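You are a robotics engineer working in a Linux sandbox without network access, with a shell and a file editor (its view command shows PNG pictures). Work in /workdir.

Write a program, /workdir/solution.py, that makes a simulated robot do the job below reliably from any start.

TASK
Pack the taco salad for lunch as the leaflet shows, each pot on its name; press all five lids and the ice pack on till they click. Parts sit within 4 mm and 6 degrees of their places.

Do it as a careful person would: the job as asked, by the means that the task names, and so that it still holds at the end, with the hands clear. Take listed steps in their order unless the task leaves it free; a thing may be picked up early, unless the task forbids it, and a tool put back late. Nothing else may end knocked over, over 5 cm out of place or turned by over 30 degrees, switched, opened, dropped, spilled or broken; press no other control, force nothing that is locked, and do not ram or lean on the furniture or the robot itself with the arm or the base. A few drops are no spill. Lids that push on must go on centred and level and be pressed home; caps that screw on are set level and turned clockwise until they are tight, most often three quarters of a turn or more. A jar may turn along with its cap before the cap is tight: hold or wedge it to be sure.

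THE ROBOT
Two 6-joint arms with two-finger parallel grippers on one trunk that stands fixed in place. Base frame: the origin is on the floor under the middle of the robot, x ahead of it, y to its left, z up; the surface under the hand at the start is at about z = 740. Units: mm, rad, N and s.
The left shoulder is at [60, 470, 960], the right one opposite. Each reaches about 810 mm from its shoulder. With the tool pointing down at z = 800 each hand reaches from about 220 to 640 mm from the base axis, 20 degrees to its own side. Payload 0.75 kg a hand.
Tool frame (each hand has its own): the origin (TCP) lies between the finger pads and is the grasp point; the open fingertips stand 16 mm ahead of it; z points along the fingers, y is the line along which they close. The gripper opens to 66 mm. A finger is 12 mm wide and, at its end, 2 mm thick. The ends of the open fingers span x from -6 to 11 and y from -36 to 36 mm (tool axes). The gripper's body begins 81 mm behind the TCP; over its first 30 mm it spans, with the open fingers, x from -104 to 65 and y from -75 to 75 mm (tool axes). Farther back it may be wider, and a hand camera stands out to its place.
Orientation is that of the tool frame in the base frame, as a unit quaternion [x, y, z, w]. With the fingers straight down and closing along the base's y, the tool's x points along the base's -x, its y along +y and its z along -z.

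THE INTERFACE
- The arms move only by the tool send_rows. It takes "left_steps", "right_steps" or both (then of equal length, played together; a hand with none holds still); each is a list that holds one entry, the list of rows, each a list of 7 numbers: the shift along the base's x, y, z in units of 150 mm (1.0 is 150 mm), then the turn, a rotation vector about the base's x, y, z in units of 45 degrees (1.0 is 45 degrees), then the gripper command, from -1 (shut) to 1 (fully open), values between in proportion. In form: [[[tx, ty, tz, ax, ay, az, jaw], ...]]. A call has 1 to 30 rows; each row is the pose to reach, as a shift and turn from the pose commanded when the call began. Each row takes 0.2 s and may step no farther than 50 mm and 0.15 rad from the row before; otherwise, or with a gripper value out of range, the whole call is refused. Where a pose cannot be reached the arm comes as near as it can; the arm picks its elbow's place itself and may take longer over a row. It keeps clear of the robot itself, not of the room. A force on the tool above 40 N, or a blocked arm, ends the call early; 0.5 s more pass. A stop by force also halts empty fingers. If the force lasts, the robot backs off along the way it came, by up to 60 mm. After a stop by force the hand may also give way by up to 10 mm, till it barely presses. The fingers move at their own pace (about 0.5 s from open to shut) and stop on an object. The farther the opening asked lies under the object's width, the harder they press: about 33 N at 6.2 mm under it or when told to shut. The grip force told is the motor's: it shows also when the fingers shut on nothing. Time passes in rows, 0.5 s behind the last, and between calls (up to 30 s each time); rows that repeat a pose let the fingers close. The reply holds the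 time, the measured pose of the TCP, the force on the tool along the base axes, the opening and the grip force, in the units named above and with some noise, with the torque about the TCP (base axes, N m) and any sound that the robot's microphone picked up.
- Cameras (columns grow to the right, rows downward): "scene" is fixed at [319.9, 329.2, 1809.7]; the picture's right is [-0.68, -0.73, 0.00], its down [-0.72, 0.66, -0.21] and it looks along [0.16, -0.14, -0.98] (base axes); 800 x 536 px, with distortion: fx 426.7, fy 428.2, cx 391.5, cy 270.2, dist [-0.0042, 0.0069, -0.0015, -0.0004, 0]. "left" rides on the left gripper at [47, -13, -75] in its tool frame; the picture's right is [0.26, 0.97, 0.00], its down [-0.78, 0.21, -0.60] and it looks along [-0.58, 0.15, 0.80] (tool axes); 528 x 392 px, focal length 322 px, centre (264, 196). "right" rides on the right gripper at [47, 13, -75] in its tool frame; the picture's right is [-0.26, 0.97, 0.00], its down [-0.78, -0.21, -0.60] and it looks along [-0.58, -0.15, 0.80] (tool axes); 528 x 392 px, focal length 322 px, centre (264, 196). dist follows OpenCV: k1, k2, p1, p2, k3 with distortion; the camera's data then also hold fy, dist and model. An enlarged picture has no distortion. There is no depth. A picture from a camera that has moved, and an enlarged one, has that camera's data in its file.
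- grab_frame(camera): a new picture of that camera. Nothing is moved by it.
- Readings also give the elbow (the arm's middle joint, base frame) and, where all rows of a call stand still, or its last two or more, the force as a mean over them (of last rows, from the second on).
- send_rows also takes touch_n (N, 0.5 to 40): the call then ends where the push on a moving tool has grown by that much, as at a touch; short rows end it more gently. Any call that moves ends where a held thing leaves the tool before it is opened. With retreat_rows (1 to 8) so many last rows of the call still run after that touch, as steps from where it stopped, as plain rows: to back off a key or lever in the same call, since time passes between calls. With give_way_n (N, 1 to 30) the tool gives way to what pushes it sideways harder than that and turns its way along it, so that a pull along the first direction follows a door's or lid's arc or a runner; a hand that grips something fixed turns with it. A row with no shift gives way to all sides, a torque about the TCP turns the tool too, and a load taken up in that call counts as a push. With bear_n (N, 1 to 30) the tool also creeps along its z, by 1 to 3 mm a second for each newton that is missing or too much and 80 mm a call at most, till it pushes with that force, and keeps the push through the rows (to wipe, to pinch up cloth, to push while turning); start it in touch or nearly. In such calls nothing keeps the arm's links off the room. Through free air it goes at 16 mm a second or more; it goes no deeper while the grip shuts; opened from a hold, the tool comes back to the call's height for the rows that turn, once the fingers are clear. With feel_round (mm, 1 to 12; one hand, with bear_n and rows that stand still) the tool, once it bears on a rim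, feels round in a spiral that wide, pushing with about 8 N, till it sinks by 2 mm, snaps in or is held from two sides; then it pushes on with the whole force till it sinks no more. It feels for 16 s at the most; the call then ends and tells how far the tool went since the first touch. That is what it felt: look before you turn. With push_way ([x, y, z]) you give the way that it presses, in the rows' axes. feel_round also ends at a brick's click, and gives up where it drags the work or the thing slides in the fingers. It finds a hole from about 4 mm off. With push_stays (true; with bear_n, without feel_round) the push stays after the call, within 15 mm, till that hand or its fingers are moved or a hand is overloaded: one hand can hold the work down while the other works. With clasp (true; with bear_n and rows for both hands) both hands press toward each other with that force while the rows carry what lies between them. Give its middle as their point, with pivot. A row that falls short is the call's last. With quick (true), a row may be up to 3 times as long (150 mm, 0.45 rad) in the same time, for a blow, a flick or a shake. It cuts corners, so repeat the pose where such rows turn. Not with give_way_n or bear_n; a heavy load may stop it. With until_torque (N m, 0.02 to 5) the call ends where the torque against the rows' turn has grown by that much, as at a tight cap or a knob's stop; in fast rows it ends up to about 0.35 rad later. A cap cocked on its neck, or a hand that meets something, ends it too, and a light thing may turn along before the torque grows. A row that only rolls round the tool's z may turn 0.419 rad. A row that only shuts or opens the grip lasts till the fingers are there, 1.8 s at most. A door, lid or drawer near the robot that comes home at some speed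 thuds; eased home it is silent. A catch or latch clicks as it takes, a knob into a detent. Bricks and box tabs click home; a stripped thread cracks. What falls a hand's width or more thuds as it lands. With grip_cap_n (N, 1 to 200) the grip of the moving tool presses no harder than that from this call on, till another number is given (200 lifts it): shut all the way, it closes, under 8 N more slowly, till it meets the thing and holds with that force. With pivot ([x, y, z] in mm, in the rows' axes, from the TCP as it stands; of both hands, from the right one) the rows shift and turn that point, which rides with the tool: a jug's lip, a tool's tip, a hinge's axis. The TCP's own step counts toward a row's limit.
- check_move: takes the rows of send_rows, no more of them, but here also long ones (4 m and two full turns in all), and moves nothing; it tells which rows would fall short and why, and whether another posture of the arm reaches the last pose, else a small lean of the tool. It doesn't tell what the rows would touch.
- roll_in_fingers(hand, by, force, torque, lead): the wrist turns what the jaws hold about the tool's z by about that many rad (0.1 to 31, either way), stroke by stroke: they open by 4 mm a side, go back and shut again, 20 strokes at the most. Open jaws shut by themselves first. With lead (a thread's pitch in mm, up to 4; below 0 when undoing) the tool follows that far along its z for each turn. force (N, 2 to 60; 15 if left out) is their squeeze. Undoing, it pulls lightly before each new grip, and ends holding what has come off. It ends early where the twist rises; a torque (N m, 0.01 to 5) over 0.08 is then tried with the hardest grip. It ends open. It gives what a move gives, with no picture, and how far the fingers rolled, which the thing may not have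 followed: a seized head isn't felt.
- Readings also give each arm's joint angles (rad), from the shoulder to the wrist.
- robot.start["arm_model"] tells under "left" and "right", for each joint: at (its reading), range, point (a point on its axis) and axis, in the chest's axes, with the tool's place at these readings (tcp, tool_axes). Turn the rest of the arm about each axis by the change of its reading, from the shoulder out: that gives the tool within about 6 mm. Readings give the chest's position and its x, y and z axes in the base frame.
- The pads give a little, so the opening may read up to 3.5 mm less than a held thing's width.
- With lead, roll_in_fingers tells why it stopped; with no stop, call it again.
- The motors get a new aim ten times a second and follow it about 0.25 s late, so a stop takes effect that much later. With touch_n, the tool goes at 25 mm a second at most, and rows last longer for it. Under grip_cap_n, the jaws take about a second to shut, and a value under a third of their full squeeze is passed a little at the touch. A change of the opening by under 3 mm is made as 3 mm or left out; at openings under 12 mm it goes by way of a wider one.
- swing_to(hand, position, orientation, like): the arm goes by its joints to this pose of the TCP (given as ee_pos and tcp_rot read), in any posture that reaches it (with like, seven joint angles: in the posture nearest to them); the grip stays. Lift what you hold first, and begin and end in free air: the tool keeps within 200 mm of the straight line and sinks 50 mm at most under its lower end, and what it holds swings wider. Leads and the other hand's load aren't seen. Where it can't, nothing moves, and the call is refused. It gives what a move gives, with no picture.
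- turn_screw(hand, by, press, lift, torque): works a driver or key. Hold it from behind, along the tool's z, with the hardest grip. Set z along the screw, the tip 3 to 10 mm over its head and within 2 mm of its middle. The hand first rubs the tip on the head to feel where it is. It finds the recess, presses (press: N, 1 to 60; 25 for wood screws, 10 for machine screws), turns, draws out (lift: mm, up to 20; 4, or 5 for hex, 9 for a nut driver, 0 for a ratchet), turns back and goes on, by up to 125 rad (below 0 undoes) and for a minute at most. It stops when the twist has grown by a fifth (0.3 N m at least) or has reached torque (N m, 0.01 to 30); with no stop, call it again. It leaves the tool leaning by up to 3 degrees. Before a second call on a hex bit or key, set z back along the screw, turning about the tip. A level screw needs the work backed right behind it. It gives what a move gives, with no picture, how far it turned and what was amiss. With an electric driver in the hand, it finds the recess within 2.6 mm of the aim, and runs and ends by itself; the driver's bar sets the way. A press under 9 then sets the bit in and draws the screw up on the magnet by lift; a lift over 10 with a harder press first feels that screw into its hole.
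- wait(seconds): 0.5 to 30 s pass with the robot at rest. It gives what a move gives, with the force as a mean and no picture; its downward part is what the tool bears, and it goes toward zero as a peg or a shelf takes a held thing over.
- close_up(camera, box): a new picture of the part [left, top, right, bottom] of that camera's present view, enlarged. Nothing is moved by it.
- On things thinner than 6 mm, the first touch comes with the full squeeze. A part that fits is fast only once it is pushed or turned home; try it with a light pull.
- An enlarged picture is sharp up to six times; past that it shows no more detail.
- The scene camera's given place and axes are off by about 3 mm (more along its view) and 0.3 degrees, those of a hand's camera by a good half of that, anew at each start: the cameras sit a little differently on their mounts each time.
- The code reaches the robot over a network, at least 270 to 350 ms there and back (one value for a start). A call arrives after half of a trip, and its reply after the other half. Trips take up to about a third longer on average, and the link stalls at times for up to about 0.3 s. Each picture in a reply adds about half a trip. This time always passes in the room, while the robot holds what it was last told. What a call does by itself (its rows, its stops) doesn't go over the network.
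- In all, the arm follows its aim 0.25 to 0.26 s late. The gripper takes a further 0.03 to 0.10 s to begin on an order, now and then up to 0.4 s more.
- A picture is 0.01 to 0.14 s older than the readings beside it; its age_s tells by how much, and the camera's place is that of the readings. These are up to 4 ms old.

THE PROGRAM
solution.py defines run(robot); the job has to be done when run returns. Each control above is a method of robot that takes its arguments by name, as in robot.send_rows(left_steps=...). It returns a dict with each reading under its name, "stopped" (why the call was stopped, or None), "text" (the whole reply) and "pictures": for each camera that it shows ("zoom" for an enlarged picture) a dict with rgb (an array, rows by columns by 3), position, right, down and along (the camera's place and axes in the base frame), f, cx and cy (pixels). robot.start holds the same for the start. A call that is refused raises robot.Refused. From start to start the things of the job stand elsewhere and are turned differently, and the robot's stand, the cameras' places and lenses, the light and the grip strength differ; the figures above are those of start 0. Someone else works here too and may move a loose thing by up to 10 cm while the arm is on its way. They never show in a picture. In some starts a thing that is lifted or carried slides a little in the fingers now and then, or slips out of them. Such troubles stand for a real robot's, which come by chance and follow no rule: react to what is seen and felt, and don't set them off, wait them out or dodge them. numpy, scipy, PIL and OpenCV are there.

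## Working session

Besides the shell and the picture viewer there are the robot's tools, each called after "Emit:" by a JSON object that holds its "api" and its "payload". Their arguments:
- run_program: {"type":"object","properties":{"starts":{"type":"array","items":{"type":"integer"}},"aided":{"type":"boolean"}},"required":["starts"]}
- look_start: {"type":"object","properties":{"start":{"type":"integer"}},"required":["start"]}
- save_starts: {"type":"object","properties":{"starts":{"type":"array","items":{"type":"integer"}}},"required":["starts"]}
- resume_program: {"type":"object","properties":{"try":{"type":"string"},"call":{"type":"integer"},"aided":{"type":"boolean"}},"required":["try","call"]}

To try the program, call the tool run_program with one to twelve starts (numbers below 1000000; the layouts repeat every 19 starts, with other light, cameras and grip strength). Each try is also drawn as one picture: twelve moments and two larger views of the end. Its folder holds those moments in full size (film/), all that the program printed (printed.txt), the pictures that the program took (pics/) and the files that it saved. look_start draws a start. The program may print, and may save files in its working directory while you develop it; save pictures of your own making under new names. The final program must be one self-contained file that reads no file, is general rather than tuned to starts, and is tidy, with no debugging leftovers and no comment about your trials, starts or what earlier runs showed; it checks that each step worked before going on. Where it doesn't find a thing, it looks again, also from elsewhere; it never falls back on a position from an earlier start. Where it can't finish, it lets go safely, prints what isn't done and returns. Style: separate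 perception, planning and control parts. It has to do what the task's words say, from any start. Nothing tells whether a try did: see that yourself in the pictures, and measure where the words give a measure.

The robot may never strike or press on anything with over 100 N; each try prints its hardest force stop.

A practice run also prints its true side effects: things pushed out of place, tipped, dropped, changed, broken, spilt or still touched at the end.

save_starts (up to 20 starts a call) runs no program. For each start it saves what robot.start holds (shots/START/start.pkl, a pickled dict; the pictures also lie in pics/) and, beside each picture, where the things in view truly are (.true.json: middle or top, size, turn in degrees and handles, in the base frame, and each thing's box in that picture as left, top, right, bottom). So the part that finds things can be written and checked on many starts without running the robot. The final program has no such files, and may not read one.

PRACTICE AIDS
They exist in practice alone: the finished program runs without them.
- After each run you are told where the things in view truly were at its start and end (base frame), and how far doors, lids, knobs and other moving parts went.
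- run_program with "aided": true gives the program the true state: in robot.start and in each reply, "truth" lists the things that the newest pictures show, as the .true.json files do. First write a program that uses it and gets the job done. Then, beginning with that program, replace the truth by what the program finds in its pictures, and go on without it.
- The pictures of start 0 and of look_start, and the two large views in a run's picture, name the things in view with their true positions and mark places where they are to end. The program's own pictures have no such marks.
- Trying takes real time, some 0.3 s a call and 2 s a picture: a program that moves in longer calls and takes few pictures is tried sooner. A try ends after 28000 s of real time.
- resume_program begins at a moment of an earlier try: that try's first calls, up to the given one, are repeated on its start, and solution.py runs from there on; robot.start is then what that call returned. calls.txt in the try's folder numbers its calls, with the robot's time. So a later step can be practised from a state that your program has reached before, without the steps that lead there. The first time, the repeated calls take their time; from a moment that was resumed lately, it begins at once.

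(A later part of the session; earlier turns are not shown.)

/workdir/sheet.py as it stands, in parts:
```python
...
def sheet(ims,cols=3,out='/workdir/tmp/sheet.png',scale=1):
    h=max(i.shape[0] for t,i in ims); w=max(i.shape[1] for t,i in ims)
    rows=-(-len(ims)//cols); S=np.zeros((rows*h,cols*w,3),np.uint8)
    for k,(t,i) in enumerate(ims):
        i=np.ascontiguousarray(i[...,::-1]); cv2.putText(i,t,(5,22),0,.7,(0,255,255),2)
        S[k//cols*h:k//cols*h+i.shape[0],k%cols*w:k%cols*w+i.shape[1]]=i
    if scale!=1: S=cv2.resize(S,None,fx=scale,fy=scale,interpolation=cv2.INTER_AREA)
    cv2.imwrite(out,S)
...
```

```bash
cd /workdir && ls runs/033_start161/pics | sed -n '1,400p' | grep png | tr '\n' ' ' | cut -c1-6000; cat src/45_sight.py
```

```text
000_left.png 000_right.png 000_scene.png 001_left.png 003_right.png 005_scene.png 006_zoom.png 007_zoom.png 008_zoom.png 009_zoom.png 012_right.png 015_right.png 019_right.png 022_right.png 028_left.png 031_left.png 035_left.png 038_left.png 041_left.png 045_left.png 050_scene.png 051_zoom.png 052_zoom.png 053_zoom.png 054_zoom.png 057_left.png 061_left.png 076_left.png 080_left.png 082_left.png 085_left.png 088_left.png 096_left.png 102_left.png 107_left.png 121_scene.png 122_zoom.png 123_zoom.png 124_zoom.png 125_zoom.png 127_left.png 130_left.png 133_scene.png 134_zoom.png 135_zoom.png 136_zoom.png 137_zoom.png 139_left.png 142_left.png 144_left.png 147_left.png 156_left.png 162_left.png 184_left.png 192_left.png 194_left.png 197_left.png 208_left.png 213_left.png 216_left.png 227_left.png 234_left.png 236_left.png 240_left.png 247_left.png 253_left.png 256_left.png 267_left.png 274_left.png 276_left.png 280_left.png 287_left.png 293_left.png 296_left.png 306_left.png 315_left.png 317_left.png 320_left.png 330_left.png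 335_left.png 338_left.png 349_left.png 356_left.png 360_left.png 364_scene.png 365_zoom.png 366_zoom.png 367_zoom.png 368_zoom.png 371_left.png 374_left.png 378_scene.png 379_zoom.png 380_zoom.png 381_zoom.png 382_zoom.png 385_left.png 388_left.png 394_scene.png 395_zoom.png 396_zoom.png 397_zoom.png 398_zoom.png 401_left.png 405_scene.png 406_zoom.png 407_zoom.png 408_zoom.png 409_zoom.png 412_left.png 416_scene.png 417_zoom.png 418_zoom.png 419_zoom.png 420_zoom.png 423_left.png 427_scene.png 428_zoom.png 429_zoom.png 430_zoom.png 431_zoom.png 434_left.png 438_scene.png 439_zoom.png 440_zoom.png 441_zoom.png 442_zoom.png 445_left.png 449_scene.png 450_zoom.png 451_zoom.png 452_zoom.png 453_zoom.png 456_left.png 460_scene.png 461_zoom.png 462_zoom.png 463_zoom.png 464_zoom.png 467_left.png 471_scene.png 472_zoom.png 473_zoom.png 474_zoom.png 475_zoom.png 478_left.png 482_scene.png 483_zoom.png 484_zoom.png 485_zoom.png 486_zoom.png 489_left.png 493_scene.png 494_zoom.png 495_zoom.png 496_zoom.png 497_zoom.png 500_left.png 504_scene.png 505_zoom.png 506_zoom.png 507_zoom.png 508_zoom.png 511_left.png 515_scene.png 516_zoom.png 517_zoom.png 518_zoom.png 519_zoom.png 522_left.png 526_scene.png 527_zoom.png 528_zoom.png 529_zoom.png 530_zoom.png 533_left.png 537_scene.png 538_zoom.png 539_zoom.png 540_zoom.png 541_zoom.png 544_left.png 548_scene.png 549_zoom.png 550_zoom.png 551_zoom.png 552_zoom.png 555_left.png 


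# =====================================================================================================
# Perception: the things of the job, and what pictures tell about them
# =====================================================================================================

SEARCH_MARGIN = spread_of(1, 1, 0.3, 0.3)
LEAST_SUPPORT = 0.55
MOST_SURPRISE = 25.0
IN_FINGERS = np.diag(np.square([0.8, 0.3, 0.8, 0.5 * DEG, 1 * DEG, 0.5 * DEG]))       # in the tool's axes
SLID_IN_FINGERS = np.diag(np.square([5, 0.5, 5, 2 * DEG, 9 * DEG, 2 * DEG]))


def doubt_about(shape, sideways, height, tilt):
    return spread_of(sideways, height, tilt, min(sideways / shape.half[0] / DEG, 20))


def fit_noise(picture, shape, fit):
    """The part of a fit's error that more edge points would not lessen. It is largest along the line of sight."""
    sight = fit.pose[:3, 3] - picture.pose[:3, 3]
    distance = np.linalg.norm(sight)
    blur = (0.1 + 0.3 * distance / picture.focal) * (1 + 180 * (1 - fit.support) ** 2 / np.sqrt(fit.found))
    noise = spread_of(blur, blur, *[0.1 + blur / shape.half[0] / DEG / 2] * 2)
    noise[:3, :3] += np.outer(sight, sight) * (blur / 2 / min(shape.half)) ** 2
    return noise


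def find_mount(arm):
    """Where the camera sits on the hand, from the open fingers in its picture; None if they do not show."""
    picture = Picture(arm.grab_frame(), HAND_CAMERA[arm.side])
    fit = fit_pose(picture, Fingers(arm.opening), np.eye(4), spread_of(2, 2, 0.25, 0.25))
    return inverse(fit.pose) @ HAND_CAMERA[arm.side] if fit.support > 0.6 else None


@dataclass
class Sighting:
    """A fit made on the assumption that this frame has moved by a step with the covariance `doubt`."""
    fit: Fit
    surprise: float
    frame: Frame
    doubt: np.ndarray

    def beats(self, other, margin):
        if self.fit.support < 0.7 or self.fit.found < 15:
            return False
        gain = (self.fit.merit - other.fit.merit) / self.fit.sought
        return gain > margin or (gain > -0.08 and other.surprise > max(self.surprise, MOST_SURPRISE))


class World:
    def __init__(self, hands):
        self.tub, self.holder = Part('tub', Tub()), Part('holder', Holder())
        self.pots = {name: Part(f'{name.lower()} pot', Pot(*colours)) for name, colours in FILLINGS.items()}
        self.lids = [Part('pot lid', PotLid()) for _ in self.pots]
        self.fork, self.tub_lid, self.ice = Part('fork', Fork()), Part('tub lid', TubLid()), Part('ice pack', IcePack())
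        self.boards = [Part('grey board', Board((145.0, 85.0), (0.12, -0.26, -0.43))), Part('wooden board', Board((110.0, 80.0)))]
        self.everything = [self.tub_lid, self.holder, self.tub, *self.lids, self.ice, self.fork, *self.pots.values(), *self.boards]
        self.filter, self.scene = Filter(), Frame()
        self.lenient = False        # after a vain search, the next one asks less of colour and more of edges
        for hand in hands:
            self.filter.loosen(hand, Hand.SPREAD)

    @property
    def parts(self):
        """All that lies at a known place and is not in a hand."""
        return [part for part in self.everything if part.local is not None and isinstance(part.root, Part)]

    def others(self, part):
        return [other for other in self.parts if not other.rides_on(part)]

    def covered(self, part):
        """Whether this is the tub, and its lid lies loose on it."""
        lid = self.tub_lid
        return part is self.tub and lid in self.parts and lid.base is None and lid.pose[2, 3] > TABLE + Tub.height / 2

    def put(self, part, pose, spread, base=None):
        """Start the part's estimate anew."""
        part.base, part.local = base, pose if base is None else inverse(base.pose) @ pose
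        part.checked = False
        self.filter.loosen(part, in_own_axes(pose, spread), kept=0)

    def lose(self, part):
        part.base, part.local, part.checked = None, None, False

    def put_in_hand(self, part, hand, grip):
        """The pads have squared and centred the part that was taken with this grip."""
        held = inverse(hand.pose) @ part.pose
        pinch = carry(held, grip[:3, 3])
        squared = pose_of(pinch * [1, 0, 1], turn(np.cross(held[:3, :3] @ grip[:3, 1], Y))) @ pose_of(-pinch) @ held
        to_part = lever(hand.pose, carry(hand.pose, squared[:3, 3]))
        self.put(part, hand.pose @ squared, to_part @ IN_FINGERS @ to_part.T, hand)

    def jostle(self, part):
        """Something touched the part, so that the large parts under it may have slid a little."""
        while part is not None:
            if part.shape.large:
                self.filter.loosen(part, doubt_about(part.shape, 1, 0, 0))
            part = part.base

    # ---- pictures

    def photograph(self, arm):
        """A picture from a hand camera, with the fingers masked."""
        picture = Picture(arm.grab_frame())
        kept = arm.hand.fade()
        self.filter.loosen(arm.hand, Hand.SPREAD * (1 - kept ** 2), kept)
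        picture.pose = arm.pose @ arm.mount
        fingers = finger_hulls(arm.grip.handle.width if arm.holding else arm.opening)
        picture.blocked = picture.mask_of([carry(arm.pose, hull) for hull in fingers], 0.7)
        return picture.fix_to(arm.hand)

    def scan_by_hand(self, arm):
        return scan_table(arm.robot, arm.side, self.photograph(arm)).fix_to(arm.hand)

    def scan_by_scene_camera(self, robot):
        picture = Picture(robot.grab_frame(camera='scene')['pictures']['scene'])
        if self.scene.local is None:
            self.scene.local = picture.told
            self.filter.loosen(self.scene, spread_of(4, 8, 0.35, 0.35))
        picture.pose = self.scene.pose
        return scan_table(robot, 'scene', picture).fix_to(self.scene)

    # ---- measuring

    def appearance(self, part):
        """The part's edges, with those of what sits well on the holder, less what other parts hide."""
        if isinstance(part.shape, Pot) and toppled(part.pose):
            return ToppledPot(part.shape.tint)
        if isinstance(part.root, Hand):
            return part.shape
        if self.ice.base is part:
            return FilledTubLid()
        members = [part] + [other for other in self.parts if part is self.holder and other.checked
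                            and other is not part and other.rides_on(part)]
        bystanders = [other for other in self.parts if other not in members + self.boards + [self.tub]
                      and apart(other.pose, part.pose) < other.shape.half[0] + part.shape.half[0] + 30]
        to_part = inverse(part.pose)
        return Group(*([(other.shape, to_part @ other.pose) for other in parts] for parts in (members, bystanders)))

    def held_hulls(self, part):
        loads = [other for other in self.everything if other is not part and isinstance(other.root, Hand)]
        return [hull for load in loads for hull in load.shape.hulls(load.pose)]

    def doubts(self, part):
        """The ways in which the part may be farther from its estimate than was thought: (frame, covariance)."""
        if isinstance(part.root, Hand):
            to_part = lever(inverse(part.local), np.zeros(3))
            return [(part, to_part @ SLID_IN_FINGERS @ to_part.T * scale) for scale in (0.1, 1)]
        doubts = [(part.root, doubt_about(part.root.shape, 7, 0, 0))]
        if not part.checked and (part.base is not None or not part.shape.large):
            doubts.append((part, doubt_about(part.shape, 5, 5, 3 if part.shape.large else 9)))
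        return [(frame, in_own_axes(frame.pose, doubt)) for frame, doubt in doubts]

    def slopes(self, picture, part, point):
        return self.filter.slopes(part, point) - self.filter.slopes(picture.carrier, point)

    def absorb(self, picture, part, fit):
        noise = fit_noise(picture, part.shape, fit)
        swing = 0.12 * angle_between(part.pose[:3, 2], fit.pose[:3, 2])
        noise += np.diag(np.repeat([swing * np.linalg.norm(fit.pose[:3, 3] - picture.pose[:3, 3]), swing], 3) ** 2)
        self.filter.update(self.slopes(picture, part, fit.pose[:3, 3]), fit.information, fit.evidence(part.pose), noise)
        picture.pose = picture.carrier.pose @ picture.mount

    def measure(self, picture, part):
        """Correct the estimates from the part's edges near where it is expected. Returns True if it is
        seen there, False if it is not, and None if too little of that place is in view to tell.
        It takes a good view and a clearly better fit to show that the part has moved."""
        shape, pose, hulls = self.appearance(part), part.pose, self.held_hulls(part)
        slopes = self.slopes(picture, part, pose[:3, 3])
        held, least = isinstance(part.root, Hand), LEAST_SUPPORT + 0.1 * picture.rough

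        def attempt(frame, doubt):
            effect = frame.effect(pose[:3, 3])
            spread = slopes @ self.filter.spread @ slopes.T + effect @ doubt @ effect.T
            fit = fit_pose(picture, shape, pose, 2 * spread + SEARCH_MARGIN, hulls)
            surprise = fit.surprise(pose, spread + fit_noise(picture, part.shape, fit)) if fit.support >= least else np.inf
            return Sighting(fit, surprise, frame, doubt)

        best = attempt(part, np.zeros((6, 6)))
        glimpse = best.fit.sought < (12 if held else 45)
        if glimpse and (best.fit.found < 15 or best.surprise > MOST_SURPRISE):
            return None
        for frame, doubt in self.doubts(part):
            if not glimpse and (best.fit.support < 0.93 + 0.04 * held or best.surprise > MOST_SURPRISE):
                other = attempt(frame, doubt)
                best = other if other.beats(best, 0.06 if held else 0.25) else best
        if best.surprise == np.inf:
            return False
        if best.doubt.any() or not picture.rough:
            self.filter.loosen(best.frame, best.doubt)
            self.absorb(picture, part, best.fit)
        return True

    # ---- finding

    def landmark(self, part):
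        """What shows best where this loose part is: itself, or the topmost large part on it."""
        return next((other for other in (self.tub_lid, self.holder) if other.rides_on(part)), part)

    def matches(self, view, shape, edges, floor, hulls, plausible):
        """The fits of these edges where the view shows the shape's colour, as (merit, fit, pose on the floor)."""
        for score, place in likely_poses(view, shape, floor, hulls, self.lenient):
            slopes = self.filter.slopes(view.carrier, place[:3, 3])
            camera = slopes @ self.filter.spread @ slopes.T
            sight = (place - view.pose)[:3, 3] / (place - view.pose)[2, 3]
            guesses, spread = shape.guesses(place)
            spread = spread + block_diag(np.outer(sight, sight) * camera[2, 2], camera[3:, 3:])
            for guess in guesses if plausible(place) else []:
                fit = fit_pose(view, edges, guess, spread, hulls if isinstance(shape, Board) else ())
                if fit.found >= shape.least_points and fit.support > max(shape.least_match - score, 0.7 * self.lenient):
                    yield score + fit.support, fit, raised(settled(fit.pose), guess[2, 3] - fit.pose[2, 3])

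    def find(self, view, part, found):
        """Seek a loose part all over the view, apart from those found already; return whether it is there."""
        mark = self.landmark(part)
        floor = mark.pose[2, 3] if mark is not part else TABLE if part.shape.large else TABLE + 5
        hulls = [hull for other in found if other not in self.boards for hull in other.shape.hulls(other.pose)]
        loose = [other for other in found if other.base is None and not other.shape.large]

        def plausible(place):
            return part not in self.boards or sum(other.lies_over(part.shape, place) for other in loose) >= 2

        def as_before(pose):
            return mark.local is not None and pose[:3, 0] @ mark.pose[:3, 0] > 0

        options = list(self.matches(view, mark.shape, mark.shape if mark is part else self.appearance(mark), floor, hulls, plausible))
        if isinstance(part.shape, Pot) and part in self.filter.slots:
            options += self.matches(view, *[ToppledPot(part.shape.tint)] * 2, floor, hulls, plausible)
        if not options:
            return False
        _, fit, pose = max(options, key=lambda option: option[0] + 0.06 * as_before(option[2]))
        if mark is not part:
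            pose = levelled(pose @ inverse(mark.pose) @ part.pose)
        self.put(part, pose, doubt_about(part.shape, 100, *((0.3, 0.05) if part.shape.large else (3, 1))))
        self.absorb(view, mark, fit)
        return True

    def find_all(self, view, missing):
        """Look for these loose parts, first where they were and then everywhere; return those still missing."""
        missing = [part for part in missing if part.local is None or not self.measure(view, self.landmark(part))]
        for part in list(missing):
            hidden = self.covered(part) and self.tub_lid not in missing
            if hidden or self.find(view, part, [other for other in self.parts if other.root not in missing]):
                missing.remove(part)
        return missing
```

```bash
cd /workdir && python3 - <<'E'
from PIL import Image, ImageDraw
d='runs/033_start161/pics/'
names=['356_left','360_left','371_left','374_left','385_left','388_left','401_left','412_left','555_left']
W,H=528,392
im=Image.new('RGB',(W*3,H*3))
for i,n in enumerate(names):
    p=Image.open(d+n+'.png').convert('RGB').resize((W,H)); ImageDraw.Draw(p).text((4,4),n,fill=(255,0,255)); im.paste(p,((i%3)*W,(i//3)*H))
im.save('tmp/sheet.png')
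E
cat src/65_handling.py | sed -n 1,140p
```

```text
# =====================================================================================================
# Control: getting about, and handling the parts by sight and touch
# =====================================================================================================

PRESS_FORCES = (8, 13, 17, 21, 25, 28, 31)
HOPS = [(0, 0), (0, 0)] + [(radius * np.cos(angle), radius * np.sin(angle))
                           for radius, first in ((1.8, 0), (3.4, 30)) for angle in (first + np.array([0, 180, 60, 240, 120, 300])) * DEG]


class Hands:
    def __init__(self, arms, world):
        self.arms, self.world = arms, world

    # ---- getting about

    def headroom(self, arm, hand):
        """How far the hand, with its load, is above the height at which it may travel."""
        tops = [part.pose[2, 3] + part.shape.height for part in self.world.parts]
        return arm.underside(hand) - max(tops + [TABLE + Tub.height]) - 25

    def aloft(self, arm, hand):
        return arm.within_reach(raised(hand, max(-self.headroom(arm, hand), 0)))

    def rise(self, arm):
        height = -self.headroom(arm, arm.pose)
        if height > 8:
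            if height > 45:
                arm.line(arm.within_reach(raised(arm.pose, 40)), free=False)
            arm.line(self.aloft(arm, arm.pose), pace=20)

    def withdraw(self, arm):
        if not arm.parked:
            self.rise(arm)
            arm.travel(arm.park_pose())
            arm.park()

    def fly(self, arm, goal):
        """Go up, over and down to the goal, with the other arm out of the way."""
        for other in self.arms:
            if other is not arm:
                self.withdraw(other)
        self.rise(arm)
        over = self.aloft(arm, goal)
        arm.travel(over)
        if np.linalg.norm(over[:3, 3] - goal[:3, 3]) > 3:
            arm.line(goal)

    def descend(self, arm, goal):
        """From a vantage, move across till over the goal and then down to it."""
        above = arm.within_reach(raised(goal, max(-self.headroom(arm, goal) - 12, 0)))
        arm.line(above)
        if np.linalg.norm(above[:3, 3] - goal[:3, 3]) > 1:
            arm.line(goal)

    # ---- looking

    def look(self, arm, part):
        picture = self.world.photograph(arm)
        seen = self.world.measure(picture, part)
        if not seen and not (seen is None and part is arm.load and arm.holding):
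            raise Trouble(f'the {part.name} is not seen where it should be')
        return picture

    def go_to_vantage(self, arm, hand, part):
        """Go to where the camera sees the part that the hand will meet at this pose."""
        back = 20 + 0.45 * part.shape.half[0]
        pose = hand @ pose_of([back, 0, -2 * back])
        self.fly(arm, arm.within_reach(pose @ pose_of([0, 0, min(self.headroom(arm, pose), 0) / -hand[2, 2]])))

    def go_to_look_past_load(self, arm, hand):
        """Go to where the camera sees, beyond the load, the place that this will have at that pose."""
        sights = arm.load.shape.hulls(hand @ arm.load.local)[0] - carry(hand, arm.mount[:3, 3])
        ahead = unit(-hand[:3, 0] * [1, 1, 0])
        slope = np.max(sights @ ahead / np.maximum(-sights[:, 2], 40))
        height = max(-self.headroom(arm, hand), 0)
        self.fly(arm, arm.within_reach(pose_of(Z * height - ahead * min(slope * height + 45, 150)) @ hand))

    # ---- taking and letting go

    def grasp(self, arm, part, grip):
        """Look once more from close by, go down along the part's sides and close the fingers on it."""
        handle, height, goal = grip.handle, 15, part.pose @ grip.hand
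        way = Z - goal[2, 1] * goal[:3, 1]
        while height < 120 and clearance(raised(goal, height, way), FULL_OPENING, self.world.parts) < 7:
            height += 3
        self.descend(arm, raised(goal, height, way))
        self.look(arm, part)
        arm.set_jaw(handle.opening)
        goal = part.pose @ grip.hand
        arm.settle(raised(goal, height - 3, way), 1.2)
        if arm.lower(goal, 8, way) > 3.5:
            raise Trouble(f'the fingers came down on something by the {part.name}')
        arm.settle(goal, 1.5, tries=1)
        arm.grip = grip
        arm.set_jaw(0, handle.squeeze)
        self.world.jostle(part)
        if not arm.holding:
            raise Trouble(f'the fingers missed the {part.name}')

    def lift(self, arm, part):
        arm.load = part
        self.world.put_in_hand(part, arm.hand, arm.grip.hand)
        arm.line(raised(arm.pose, 25), pace=8)
        self.look(arm, part)

    def lay_down(self, arm, place):
        """Set the load down on the table or a board."""
        part = arm.load
        self.fly(arm, raised(place @ inverse(part.local), 15))
        self.world.measure(self.world.photograph(arm), part)
        arm.lower(raised(place @ inverse(part.local), -4))
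        self.let_go(arm)

    def let_go(self, arm, base=None):
        """Open the fingers no more than it takes, go up clear of everything, and open them fully."""
        part, arm.load = arm.load, None
        if part is not None and base is not None:
            self.world.put(part, part.pose, doubt_about(part.shape, 2, 2, 1.5), base)
        elif part is not None:
            self.world.put(part, settled(part.pose), doubt_about(part.shape, 3, 3, 1))
        if arm.grip is not None:
            arm.set_jaw(arm.grip.handle.opening)
            arm.grip = None
        self.rise(arm)
        arm.set_jaw(FULL_OPENING)

    def slide(self, arm, part, place):
        """Draw the part that the fingers pinch along the table to this place."""
        shift = flat_pose([*place[:2, 3], 0], yaw_of(place)) @ inverse(flat_pose([*part.pose[:2, 3], 0], yaw_of(part.pose)))
        arm.line(shift @ arm.pose, pace=8, free=False)
        self.world.put(part, levelled(shift @ part.pose), doubt_about(part.shape, 6, 0.3, 0.05))
        self.let_go(arm)

    # ---- fitting and pressing

    def insert(self, arm, seat, yaw):
        """Set the load into its seat. While it stops on the rim, lift it, look again and try a little aside."""
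        part, world = arm.load, self.world
```

View /workdir/tmp/sheet.png

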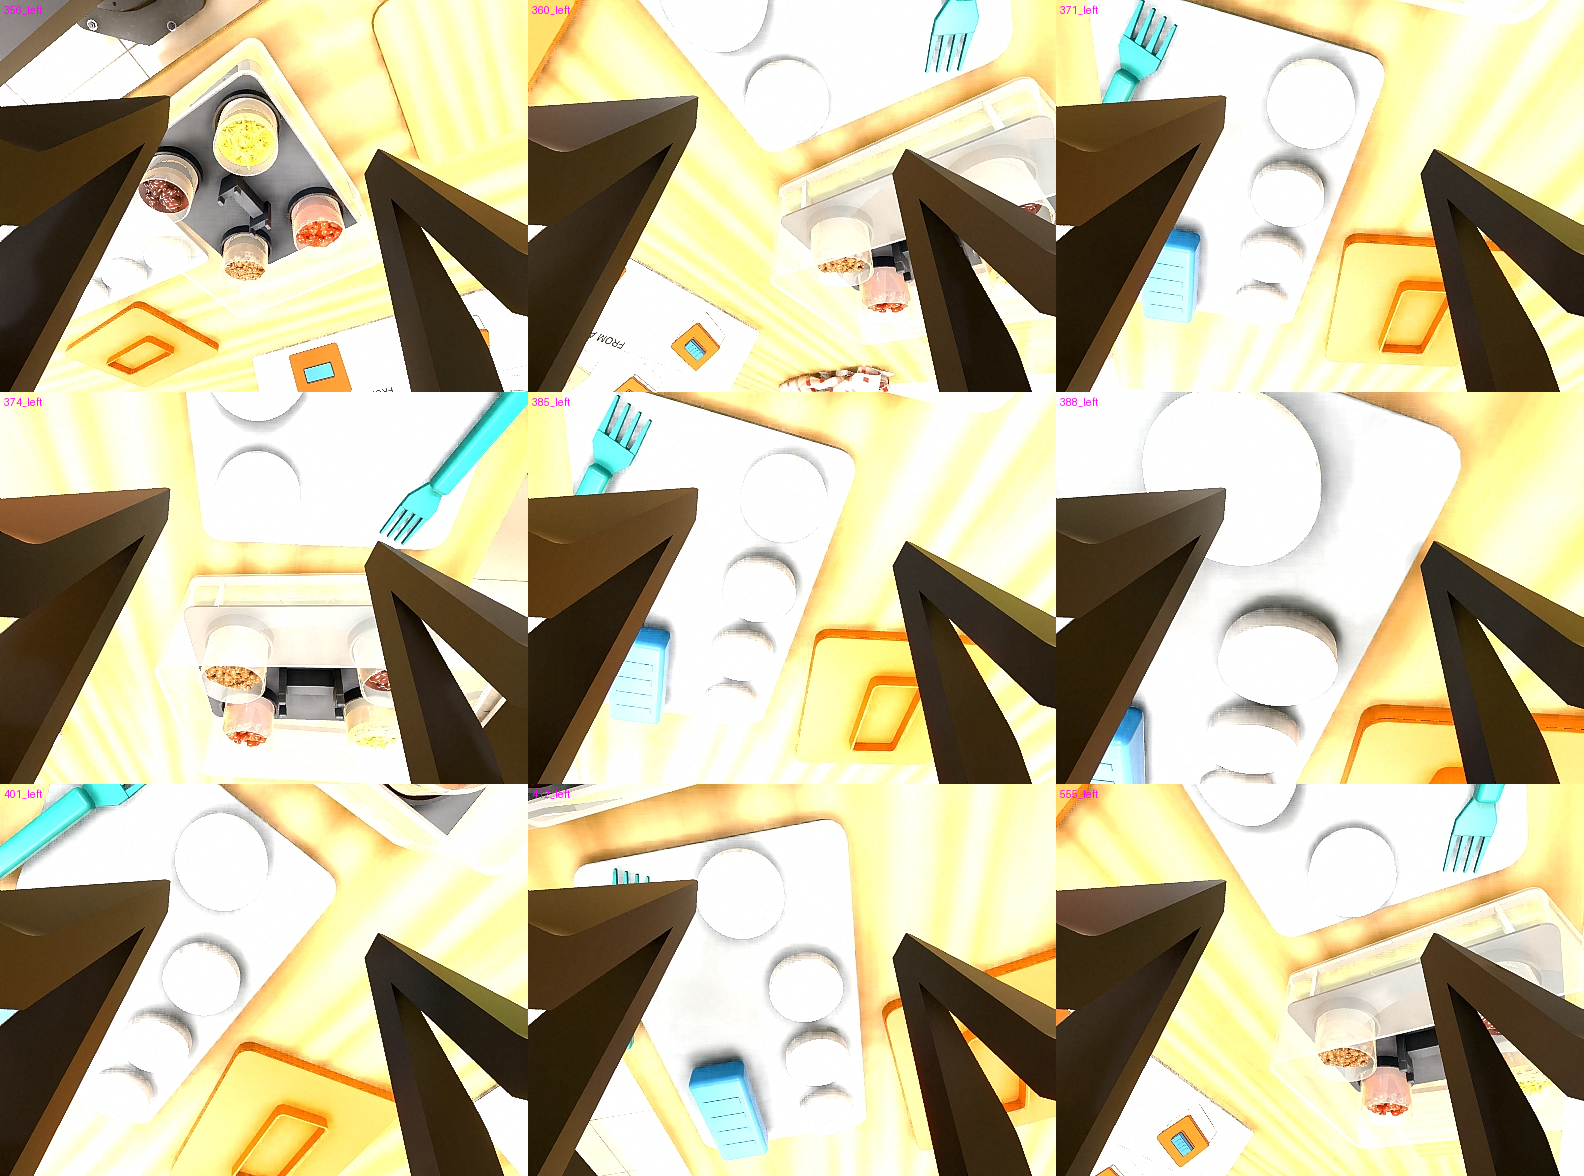

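```bash
cd /workdir && cat src/30_fitting.py; grep -n "class PotLid" -A48 src/20_shapes.py
```

```text
# =====================================================================================================
# Perception: pictures, and fitting a part's edges to them
# =====================================================================================================

CHANNELS = {
    'light': lambda r, g, b: (r + g + b) / 3,
    'red': lambda r, g, b: r,
    'blue': lambda r, g, b: b,
    'cool': lambda r, g, b: b - 0.8 * r,
    'clear': lambda r, g, b: b - 0.6 * r,
    'orange': lambda r, g, b: 400 * (r - g) / (r + g + 20),
    'teal': lambda r, g, b: g - r,
    'plastic': lambda r, g, b: np.dstack([b - 0.8 * r, -0.5 * r]),      # an edge may show in either layer
}


class Picture:
    """An undistorted picture with its camera's pose, and the hulls that are known to block its view."""

    def __init__(self, shot, pose=None):
        self.rgb = np.asarray(shot['rgb'])
        if pose is None:
            pose = pose_of(shot['position'], orthonormal(np.transpose([shot['right'], shot['down'], shot['along']])))
        self.pose = self.told = pose
        self.carrier = self.mount = None
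        self.rough = False          # whether it is good for finding things alone, not for refining their poses
        self.focal = shot['f']
        self.centre = np.array([shot['cx'], shot['cy']]) - 0.5
        self.blocked = np.zeros(self.rgb.shape[:2], np.uint8)
        self._channels = {}

    def fix_to(self, carrier):
        """Note the frame on which the camera rides, so that the picture can follow corrections to it."""
        self.carrier, self.mount = carrier, inverse(carrier.pose) @ self.pose
        return self

    def channel(self, name):
        if name not in self._channels:
            smooth = cv2.GaussianBlur(self.rgb.astype(np.float32), (0, 0), 0.7)
            self._channels[name] = CHANNELS[name](*cv2.split(smooth))
        return self._channels[name]

    def project(self, points):
        local = (points - self.pose[:3, 3]) @ self.pose[:3, :3]
        return self.focal * local[..., :2] / np.maximum(local[..., 2:], 2.0) + self.centre

    def mask_of(self, hulls, margin):
        """The blocked pixels, with those of these hulls (arrays of points) and a margin in mm round them."""
        mask = self.blocked.copy()
        for hull in hulls:
            depth = (hull - self.pose[:3, 3]) @ self.pose[:3, 2]
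            if depth.max() > 10:
                polygon = cv2.convexHull(np.clip(self.project(hull), -2e4, 2e4).astype(np.int32))
                cv2.fillConvexPoly(mask, polygon, 1)
                cv2.polylines(mask, [polygon], True, 1, int(2 * margin * self.focal / depth.max()) + 3)
        return mask

    def shows(self, pixels, mask):
        height, width = mask.shape
        inside = np.all((pixels > 2) & (pixels < [width - 3, height - 3]), axis=-1)
        columns, rows = np.moveaxis(np.where(inside[..., None], pixels, 0).astype(int), -1, 0)
        return inside & (mask[rows, columns] == 0)

    def sees(self, points, mask):
        return self.shows(self.project(points), mask) & ((points - self.pose[:3, 3]) @ self.pose[:3, 2] > 20)


def sample(image, pixels):
    pixels = pixels.astype(np.float32)
    return cv2.remap(image, pixels[..., 0], pixels[..., 1], cv2.INTER_LINEAR, borderMode=cv2.BORDER_REPLICATE)


@dataclass
class Fit:
    """A pose found in a picture, how firmly the edges hold it and which way they still pull it, and how
    many of the edge points sought were found."""
    pose: np.ndarray
    information: np.ndarray = field(default_factory=lambda: np.zeros((6, 6)))
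    pull: np.ndarray = field(default_factory=lambda: np.zeros(6))
    found: int = 0
    sought: int = 0

    @property
    def support(self):
        return self.found / max(self.sought, 1)

    @property
    def merit(self):
        return self.found - (self.sought - self.found) / 2

    def evidence(self, expected):
        return self.pull + self.information @ step_between(expected, self.pose)

    def surprise(self, expected, spread):
        """The squared number of standard deviations between this and a pose expected with that covariance."""
        weighted = np.linalg.solve(np.eye(6) + self.information @ spread, self.evidence(expected))
        left = step_between(expected, self.pose) - spread @ weighted
        return weighted @ spread @ weighted + left @ self.information @ left


def edge_responses(picture, shape, pose, mask, offsets):
    """For each visible edge point: the edge's strength at these pixel offsets across it, and how a pose
    step moves it across."""
    eye = carry(inverse(pose), picture.pose[:3, 3])
    responses, slopes = [np.zeros((0, len(offsets)))], [np.zeros((0, 6))]
    for edges in shape.edges(eye):
        points = carry(pose, edges.points)
        seen = picture.sees(points, mask)
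        if not seen.any():
            continue
        points = points[seen]
        pixels = picture.project(points)
        gain = np.stack([picture.project(points + 0.1 * axis) - pixels for axis in (X, Y, Z)], -1) * 10
        along = unit(np.einsum('nij,nj->ni', gain, edges.along[seen] @ pose[:3, :3].T))
        across = along[:, ::-1] * [1, -1]
        outward = np.einsum('ni,nij,nj->n', across, gain, edges.outward[seen] @ pose[:3, :3].T)
        across *= np.where(outward < 0, -1, 1)[:, None]
        slope = np.einsum('ni,nij->nj', across, gain)
        line = pixels[:, None] + offsets[:, None] * across[:, None]
        image = picture.channel(edges.channel)

        def level(shift):
            shifted = line + np.reshape(shift, (-1, 1, 1)) * across[:, None]
            return sum(sample(image, shifted + k * along[:, None]) for k in (-2, -1, 0, 1, 2)) / 5

        if edges.width:
            gap = edges.width * np.linalg.norm(slope, axis=1) / 2 + 1.5
            sides = level(gap), level(-gap)
            response = level(0.0) - 0.7 * np.maximum(*sides) - 0.3 * np.minimum(*sides)
        else:
            response = level(1.0) - level(-1.0)
        response = np.atleast_3d(response * edges.sign if edges.sign else np.abs(response)).max(-1)
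        responses.append(np.where(picture.shows(line, mask), response / edges.contrast, 0))
        slopes.append(np.c_[slope, np.cross(points - pose[:3, 3], slope)])
    return np.vstack(responses), np.vstack(slopes)


def search_step(response, slopes, offsets, start, spread):
    """The pose step that puts most edge points on edges, by a narrowing random search."""
    random = np.random.default_rng(0)
    merit = np.clip(response, 0, None)
    merit = merit / (merit + 1)
    stiffness = np.linalg.inv(spread)
    rows = np.arange(len(merit))
    steps = np.vstack([np.zeros(6), start + random.normal(size=(1500, 6)) @ np.linalg.cholesky(spread).T])
    for slack in (5, 3, 2, 1, 0):
        wide = maximum_filter1d(merit, 2 * slack + 1) + maximum_filter1d(merit, slack | 1)
        wide[:, [0, -1]] = 0
        columns = np.clip(np.rint(steps @ slopes.T - offsets[0]), 0, len(offsets) - 1).astype(int)
        score = wide[rows, columns].mean(1) - 0.004 * np.sum((steps - start) @ stiffness * (steps - start), 1)
        best = steps[np.argsort(-score)[:25]]
        near = np.linalg.inv(slopes.T @ slopes / len(slopes) / (0.4 * slack + 0.2) ** 2 + 4 * stiffness)
        steps = np.vstack([best, np.repeat(best, 30, 0) + random.normal(size=(750, 6)) @ np.linalg.cholesky(near).T])
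    return best[0]


def fit_pose(picture, shape, guess, spread, hulls=(), margin=1.5):
    """Fit the shape's edges to the picture, starting from a guess with this covariance."""
    mask = picture.mask_of(hulls, margin)
    pose = guess
    for reach in (36, 12):
        offsets = np.arange(-reach, reach + 1.0)
        response, slopes = edge_responses(picture, shape, pose, mask, offsets)
        if len(slopes) < 8:
            return Fit(guess)
        pose = nudged(pose, search_step(response, slopes, offsets, step_between(pose, guess), spread))
    stiffness = np.linalg.inv(spread)
    offsets = np.arange(-3.5, 3.6, 0.5)
    for tolerance in (1.5, 1.0, 0.7):
        response, slopes = edge_responses(picture, shape, pose, mask, offsets)
        if len(slopes) < 8:
            return Fit(guess)
        peaks = 1 + np.argmax((response * np.exp(-(offsets / (3 * tolerance)) ** 2))[:, 1:-1], 1)
        before, peak, after = (response[np.arange(len(peaks)), peaks + k] for k in (-1, 0, 1))
        shifts = offsets[peaks] + 0.5 * np.clip((before - after) / np.minimum(2 * (before + after) - 4 * peak, -1e-6), -1, 1)
        strength = np.where(peak > 0.5, np.minimum(peak, 1.5) / 1.5, 0)
        home, step = step_between(pose, guess), np.zeros(6)
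        for _ in range(6):
            misses = shifts - slopes @ step
            weights = strength / (1 + (misses / tolerance) ** 2) ** 2
            information = slopes.T @ (slopes * weights[:, None])
            step = np.linalg.solve(information + stiffness, slopes.T @ (weights * shifts) + stiffness @ home)
        pose = nudged(pose, step)
    return Fit(pose, information, slopes.T @ (weights * shifts) - information @ step,
               int(np.sum((np.abs(misses) < 1.2) & (peak > 0.7))), len(misses))
229:class PotLid(Shape):
230-    half, corner, height = (26.65, 26.65), 26.65, 11.9
231-    turns = np.arange(24) * np.pi / 12
232-    colour, least_match = (0.6, -0.2, -0.38), 1.15
233-
234-    def edges(self, eye):
235-        top, brow, bottom = self.contour(self.height, spacing=2.5), self.contour(self.height, spacing=4), self.contour(0, spacing=3)
236-        return [level_edges(top, facing(top, eye) < 0.1, 'blue', -1, 15),
237-                level_edges(brow, facing(brow, eye) >= 0.1, 'blue', -1, 6),
238-                level_edges(bottom, facing(bottom, eye) > 0.25, 'light', 0, 10)]
239-
240-
241-class Pot(Shape):
242-    half, corner, height = (23.0, 23.0), 23.0, 41.6
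243-    turns = PotLid.turns
244-    face, least_match = ((20.0, 20.0), 20.0, 32.0), 0.75
245-    wall = 1.4
246-
247-    def __init__(self, colour, tint=None):
248-        self.colour, self.tint = colour, tint
249-
250-    def edges(self, eye):
251-        rim, foot = self.contour(self.height, self.wall / 2, 2.5), self.contour(0.8, spacing=2.5)
252-        return [level_edges(rim, True, 'blue', 1, 3, self.wall),
253-                level_edges(foot, facing(foot, eye) > 0.05, 'blue', -1, 6),
254-                *side_edges(self.half[0], 3, self.height - 3, eye, 10, 'blue', -1, 6)]
255-
256-    def distance(self, points):
257-        return super().distance(np.concatenate([points[..., :2], np.maximum(points[..., 2:], self.height - points[..., 2:])], -1))
258-
259-    def pose_at(self, place, stance, heading=0.0):
260-        """With its middle over this place: upright (0), on its side with its mouth to the heading (1), or on its head (2)."""
261-        middle = place + Z * (self.half[0] if stance == 1 else self.height / 2)
262-        return pose_of(middle, turn(Z * heading) @ turn(Y * stance * np.pi / 2)) @ pose_of(-Z * self.height / 2)
263-
264-
265-class ToppledPot(Pot):
266-    """On its side or its head. The filling stays where it is, so its level tells which end is the mouth."""
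267-    face, least_match, least_points = ((22.0, 22.0), 22.0, 22.0), 1.1, 66
268-    level = 29.3
269-
270-    def guesses(self, pose):
271-        lying = [self.pose_at(pose[:3, 3], 1, heading * DEG) @ pose_of(6 * Z) for heading in range(0, 360, 30)]
272-        return lying + [self.pose_at(pose[:3, 3], 2)], spread_of(7, 6, 3, 12)
273-
274-    def edges(self, eye):
275-        look = 'plastic', -1, 8
276-        edges = side_edges(self.half[0], 3, self.height - 3, eye, 14, *look)
277-        for z, up in ((0.3, -1), (self.height, 1)):
```

```bash
cd /workdir && cat dev.py | head -120; cat r; cat v.py; cat tmp/pts.py
```

```text
# ---------------- development logging (not part of the final program)
import pickle, time, traceback, sys, os
np.set_printoptions(suppress=True, linewidth=220, precision=1, sign=' ')
def fmt(step): return np.r_[step[:3], step[3:] / DEG]
def pf(p): return f'[{p[0,3]:.1f} {p[1,3]:.1f} {p[2,3]:.1f} y{yaw_of(p)/DEG:.0f} t{tilt_of(p)/DEG:.1f}]'
class Rec:
    def __init__(s, robot): s.r, s.n, s.log, s.start, s.Refused, s.t, s.truth = robot, 0, [], robot.start, robot.Refused, 0, robot.start.get('truth')
    def __getattr__(s, name):
        def call(**kw):
            r = s.last = getattr(s.r, name)(**kw); s.n += 1; s.t = r.get('time', s.t); s.truth = r.get('truth') or s.truth
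            extra = [l for l in r['text'].split('\n') if any(w in l.lower() for w in ('sound', 'heard', 'click', 'thud', 'stopped', 'reach'))]
            if extra: print(f'   #{s.n} TEXT', ' | '.join(extra)[:300])
            return r
        return call
REC = None; LOG = dict(pics={}, fits=[], moves=[], events=[], pushes=[]); JOB = None
def to_plain(shape):
    if isinstance(shape, Group): return ('Group', [(to_plain(s), p) for s, p in shape.members], [(to_plain(s), p) for s, p in shape.bystanders])
    return (type(shape).__name__, dict(vars(shape)))
def keep(picture):
    if not hasattr(picture, 'tag'):
        picture.tag = REC.n; big = picture.rgb.shape[1] > 600
        LOG['pics'][REC.n] = dict(jpg=cv2.imencode('.jpg', picture.rgb, [1, 93 if big else 97, cv2.IMWRITE_JPEG_SAMPLING_FACTOR, cv2.IMWRITE_JPEG_SAMPLING_FACTOR_444])[1], pose=picture.pose, f=picture.focal, c=picture.centre, blocked=cv2.imencode('.png', picture.blocked)[1], state=getattr(picture, 'state', None))
_fit = fit_pose; LAST = []; NAME = ['']
def fit_pose(picture, shape, guess, spread, hulls=(), margin=1.5):
    f = _fit(picture, shape, guess, spread, hulls, margin); keep(picture); LAST.append(f)
    LOG['fits'].append((picture.tag, NAME[0], pickle.dumps(to_plain(shape)), guess, spread, list(hulls), f.pose, f.found, f.sought, picture.pose))
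    return f
def traced(cls, name):
    def deco(show):
        f = getattr(cls, name); setattr(cls, name, lambda self, *a, **k: show(f, self, *a, **k))
    return deco
def ident(fr): return None if fr is None else JOB.world.everything.index(fr) if isinstance(fr, Part) else 'scene' if fr is JOB.world.scene else 'left' if fr is JOB.arms[0].hand else 'right'
USED = []
@traced(World, 'absorb')
def _(f, s, picture, part, fit):
    USED.append(fit); LOG['events'].append(('see', picture.tag, ident(picture.carrier), getattr(picture, 'state', None), picture.pose, ident(part), part.pose, fit.pose, fit.information, fit.pull, fit.found, fit.sought)); f(s, picture, part, fit)
@traced(World, 'put')
def _(f, s, part, pose, spread, base=None):
    f(s, part, pose, spread, base); LOG['events'].append(('put', REC.n, ident(part), ident(base), part.local, spread))
@traced(World, 'jostle')
def _(f, s, part):
    f(s, part); LOG['events'].append(('jostle', REC.n, ident(part)))
@traced(World, 'measure')
def _(f, s, picture, part):
    LAST.clear(); USED.clear(); NAME[0] = part.name; p0 = part.pose; r = f(s, picture, part)
    k = [i for i, x in enumerate(LAST) if USED and x is USED[0]]
    print(f'   #{picture.tag} see {part.name}{"(held)" if isinstance(part.root, Hand) else ""} {r}', ' '.join(('*' if i in k else '') + f'{x.found}/{x.sought}' for i, x in enumerate(LAST)), fmt(step_between(p0, USED[0].pose)) if USED else '', '->', pf(part.pose)); return r
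@traced(World, 'find')
def _(f, s, view, part, found):
    LAST.clear(); USED.clear(); NAME[0] = part.name; keep(view); r = f(s, view, part, found)
    print(f'   #{view.tag} find {part.name} {r}', (f'{USED[0].found}/{USED[0].sought} ' + pf(part.pose)) if r else ' '.join(f'{x.found}/{x.sought}' for x in LAST)); return r
@traced(World, 'photograph')
def _(f, s, arm):
    p = f(s, arm); p.state = dict(side=arm.side, joints=arm.joints, reading=arm.hand.reading, mount=arm.mount, opening=arm.opening, load=arm.load and arm.load.name); return p
@traced(Arm, 'follow')
def _(f, s, path, free=True):
    e = dict(n=REC.n, side=s.side, start=s.joints, path=np.array(path), free=free, load=s.load and s.load.name, trim=s.trim.copy(), before=s.command); s.sent = []
    f(s, path, free); e.update(end=s.joints, sent=[s.chain.solve(c) for c in s.sent], force=s.force); LOG['moves'].append(e)
@traced(Arm, 'play')
def _(f, s, commands, **o):
    s.sent = commands; f(s, commands, **o)
@traced(Arm, 'line')
def _(f, s, goal, pace=15.0, free=True):
    f(s, goal, pace, free); e = step_between(goal, s.pose)
    if pace in (4, 10): print(f'  #{REC.n} {s.side[0]} {"set" if free else "low"} z {s.pose[2,3]:.1f} err', fmt(e), 'F', s.force)
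@traced(Arm, 'push')
def _(f, s, over, force):
    q = s.joints; f(s, over, force); LOG['pushes'].append((REC.n, s.side, force, q, s.joints, s.chain.solve(s.command), s.force)); print(f'  #{REC.n} {s.side[0]} push {force} off', fmt(step_between(over, s.pose)), 'F', s.force)
@traced(Arm, 'set_jaw')
def _(f, s, opening, squeeze=200):
    n = REC.n; f(s, opening, squeeze)
    if REC.n > n and opening == 0: print(f'  #{REC.n} {s.side[0]} shut -> {s.opening}')
_pc = plan_carry
def plan_carry(arms, seat, *a):
    t = time.process_time(); plan, stop = _pc(arms, seat, *a)
    if not plan: return plan, stop
    h = plan.part.pose @ plan.grip.hand
    print(f' PLAN {plan.part.name} {pf(plan.part.pose)} {plan.arm.side} cost {plan.cost:.1f} lean {np.arccos(-plan.grip.hand[2,2])/DEG:.0f} pt {plan.grip.handle.point} head {np.arctan2(-h[1,0],-h[0,0])/DEG:.0f} stop {not stop and pf(plan.target)} cpu {time.process_time()-t:.1f}')
    return plan, stop
_tp = plan_tub_place
def plan_tub_place(arms, tub, obstacles, bounds):
    p = _tp(arms, tub, obstacles, bounds); print(f' TUB {pf(tub.pose)} ->', p is not None and pf(p)); return p
_mf = Seat.misfit.fget
def _misfit(s):
    m = _mf(s); print(f'  #{REC.n} MISFIT {sys._getframe(1).f_code.co_name} {s.part.name} side {m[0]:.1f} height {m[1]:.1f} turn {m[2]/DEG:.1f}'); return m
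Seat.misfit = property(_misfit)
class _P(pickle.Pickler):
    def persistent_id(s, o): return 'robot' if o is REC else o.__name__ if isinstance(o, type) and globals().get(o.__name__) is o else None
class _U(pickle.Unpickler):
    def persistent_load(s, k): return REC if k == 'robot' else globals()[k]
STOP = lambda job: False
@traced(Job, 'next_step')
def _(f, s):
    _P(open(f'ck{REC.n}.pkl', 'wb')).dump(s); step = None if STOP(s) else f(s)
    if step: print(f'STEP #{REC.n} t {REC.t:.0f}', getattr(step, 'func', step).__name__, *[a.part.name for a in getattr(step, 'args', [])], flush=True)
    def guarded():
        try: step()
        except Trouble: raise
        except Exception: traceback.print_exc(file=sys.stdout); raise
    return step and guarded
RESUME = None
def dev_run(robot, body=None):
    global REC, JOB
    REC = Rec(robot); t0 = time.time(); out = sys.stdout; sys.stdout = open('trace.txt', 'w', buffering=1)
    try:
        if RESUME:
            JOB = _U(open(f'/workdir/runs/{RESUME[0]}/ck{RESUME[1]}.pkl', 'rb')).load(); REC.n = RESUME[1]
        else:
            JOB = Job(REC)
        (body or Job.work)(JOB); JOB.finish()
    except Exception: traceback.print_exc(file=sys.stdout)
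    print('END calls', REC.n, 'sim', REC.t, 'real', round(time.time() - t0), 'cpu', round(time.process_time()), 'troubles', JOB.troubles)
    sys.stdout = out
    lines = [l.strip()[:130] for l in open('trace.txt') if l.startswith(('Trouble', 'The ', 'Not ', 'END', 'Traceback'))]
    print('\n'.join(lines if len(lines) < 9 else lines[:4] + ['...'] + lines[-4:]))
    LOG['start'] = {k: v for k, v in robot.start.items() if k != 'pictures'}; pickle.dump(LOG, open('log.pkl', 'wb'))
def run(robot): dev_run(robot)
#!/bin/bash
cd /workdir; cat src/*.py > core.py; PYTHONPATH=/workdir:$PYTHONPATH python3 "$@"
"view logged hand pictures with fit overlays: ./r v.py RUN n1 n2 ... [cols=3] [k=1]"
from off import *
import core
def unplain(p):
    if p[0]=='Group': return Group([(unplain(s),q) for s,q in p[1]],[(unplain(s),q) for s,q in p[2]])
    s=object.__new__(getattr(core,p[0])); s.__dict__.update(p[1]); return s
def loadlog(run): return pickle.load(open(rundir(run)+'/log.pkl','rb'))
def getpic(d,n):
    e=d['pics'][n]; p=Picture(dict(rgb=cv2.imdecode(e['jpg'],1),f=e['f'],cx=e['c'][0]+.5,cy=e['c'][1]+.5),e['pose']); p.blocked=cv2.imdecode(e['blocked'],0); return p
def fits(d,n): return [dict(name=f[1],shape=unplain(pickle.loads(f[2])),guess=f[3],spread=f[4],hulls=f[5],pose=f[6],found=f[7],sought=f[8]) for f in d['fits'] if f[0]==n]
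def loadscan(path):
    e=pickle.load(open(path,'rb')); p=Picture(dict(rgb=cv2.imdecode(e['png'],1),f=e['f'],cx=e['c'][0]+.5,cy=e['c'][1]+.5),e['pose']); p.blocked=cv2.imdecode(e['blocked'],0); return p
if __name__=='__main__':
    o=dict(a.split('=') for a in sys.argv[2:] if '=' in a); d=loadlog(sys.argv[1]); ims=[]
    for n in [int(a) for a in sys.argv[2:] if '=' not in a]:
        p=getpic(d,n); F=fits(d,n); last={f['name']:f for f in sorted(F,key=lambda f:f['found']/max(f['sought'],1))}
        ims.append((str(n),draw(p,[] if o.get('raw') else [(f['shape'],f[o.get('w','pose')]) for f in last.values()],float(o.get('k',1)),mask=not o.get('raw'))))
    sheet(ims,int(o.get('cols',3)))
"found / missed edge points: ./r tmp/pts.py RUN:n ... [name=tub lid] [which=0] [k=2] [crop=l,t,r,b]"
from v import *
o=dict(a.split('=') for a in sys.argv[1:] if '=' in a); ims=[]; cache={}; k=float(o.get('k',1.5))
for a in sys.argv[1:]:
    if '=' in a: continue
    run,n=a.split(':'); n=int(n); d=cache.get(run) or cache.setdefault(run,loadlog(run))
    p=getpic(d,n); F=[f for f in fits(d,n) if f['name'].startswith(o.get('name','tub lid'))]; f=F[int(o.get('which',0))]
    shape=eval(o['shape']) if 'shape' in o else f['shape']
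    pose=fit_pose(p,shape,f['guess'],f['spread'],f['hulls']).pose if o.get('refit') else f[o.get('w','pose')]
    mask=p.mask_of(f['hulls'],1.5); offs=np.arange(-1,1.1,.5)
    resp,_=edge_responses(p,shape,pose,mask,offs)
    P=carry(pose,np.vstack([e.points for e in shape.edges(carry(inverse(pose),p.pose[:3,3]))])); P=P[p.sees(P,mask)]
    g=float(o.get('gamma',1)); im=cv2.resize((255*(p.rgb/255)**g).astype(np.uint8),None,fx=k,fy=k,interpolation=cv2.INTER_CUBIC)
    for u,r in zip(p.project(P),resp.max(1)):
        u=((u+.5)*k-.5).round().astype(int); cv2.circle(im,tuple(map(int,u)),2,(0,255,0) if r>.7 else (0,0,255),-1)
    if 'crop' in o: l,t,r,b=[int(float(x)*k) for x in o['crop'].split(',')]; im=im[t:b,l:r]
    ims.append((f"{a} {(resp.max(1)>.7).sum()}/{len(resp)}",im))
sheet(ims,int(o.get('cols',2)))
```

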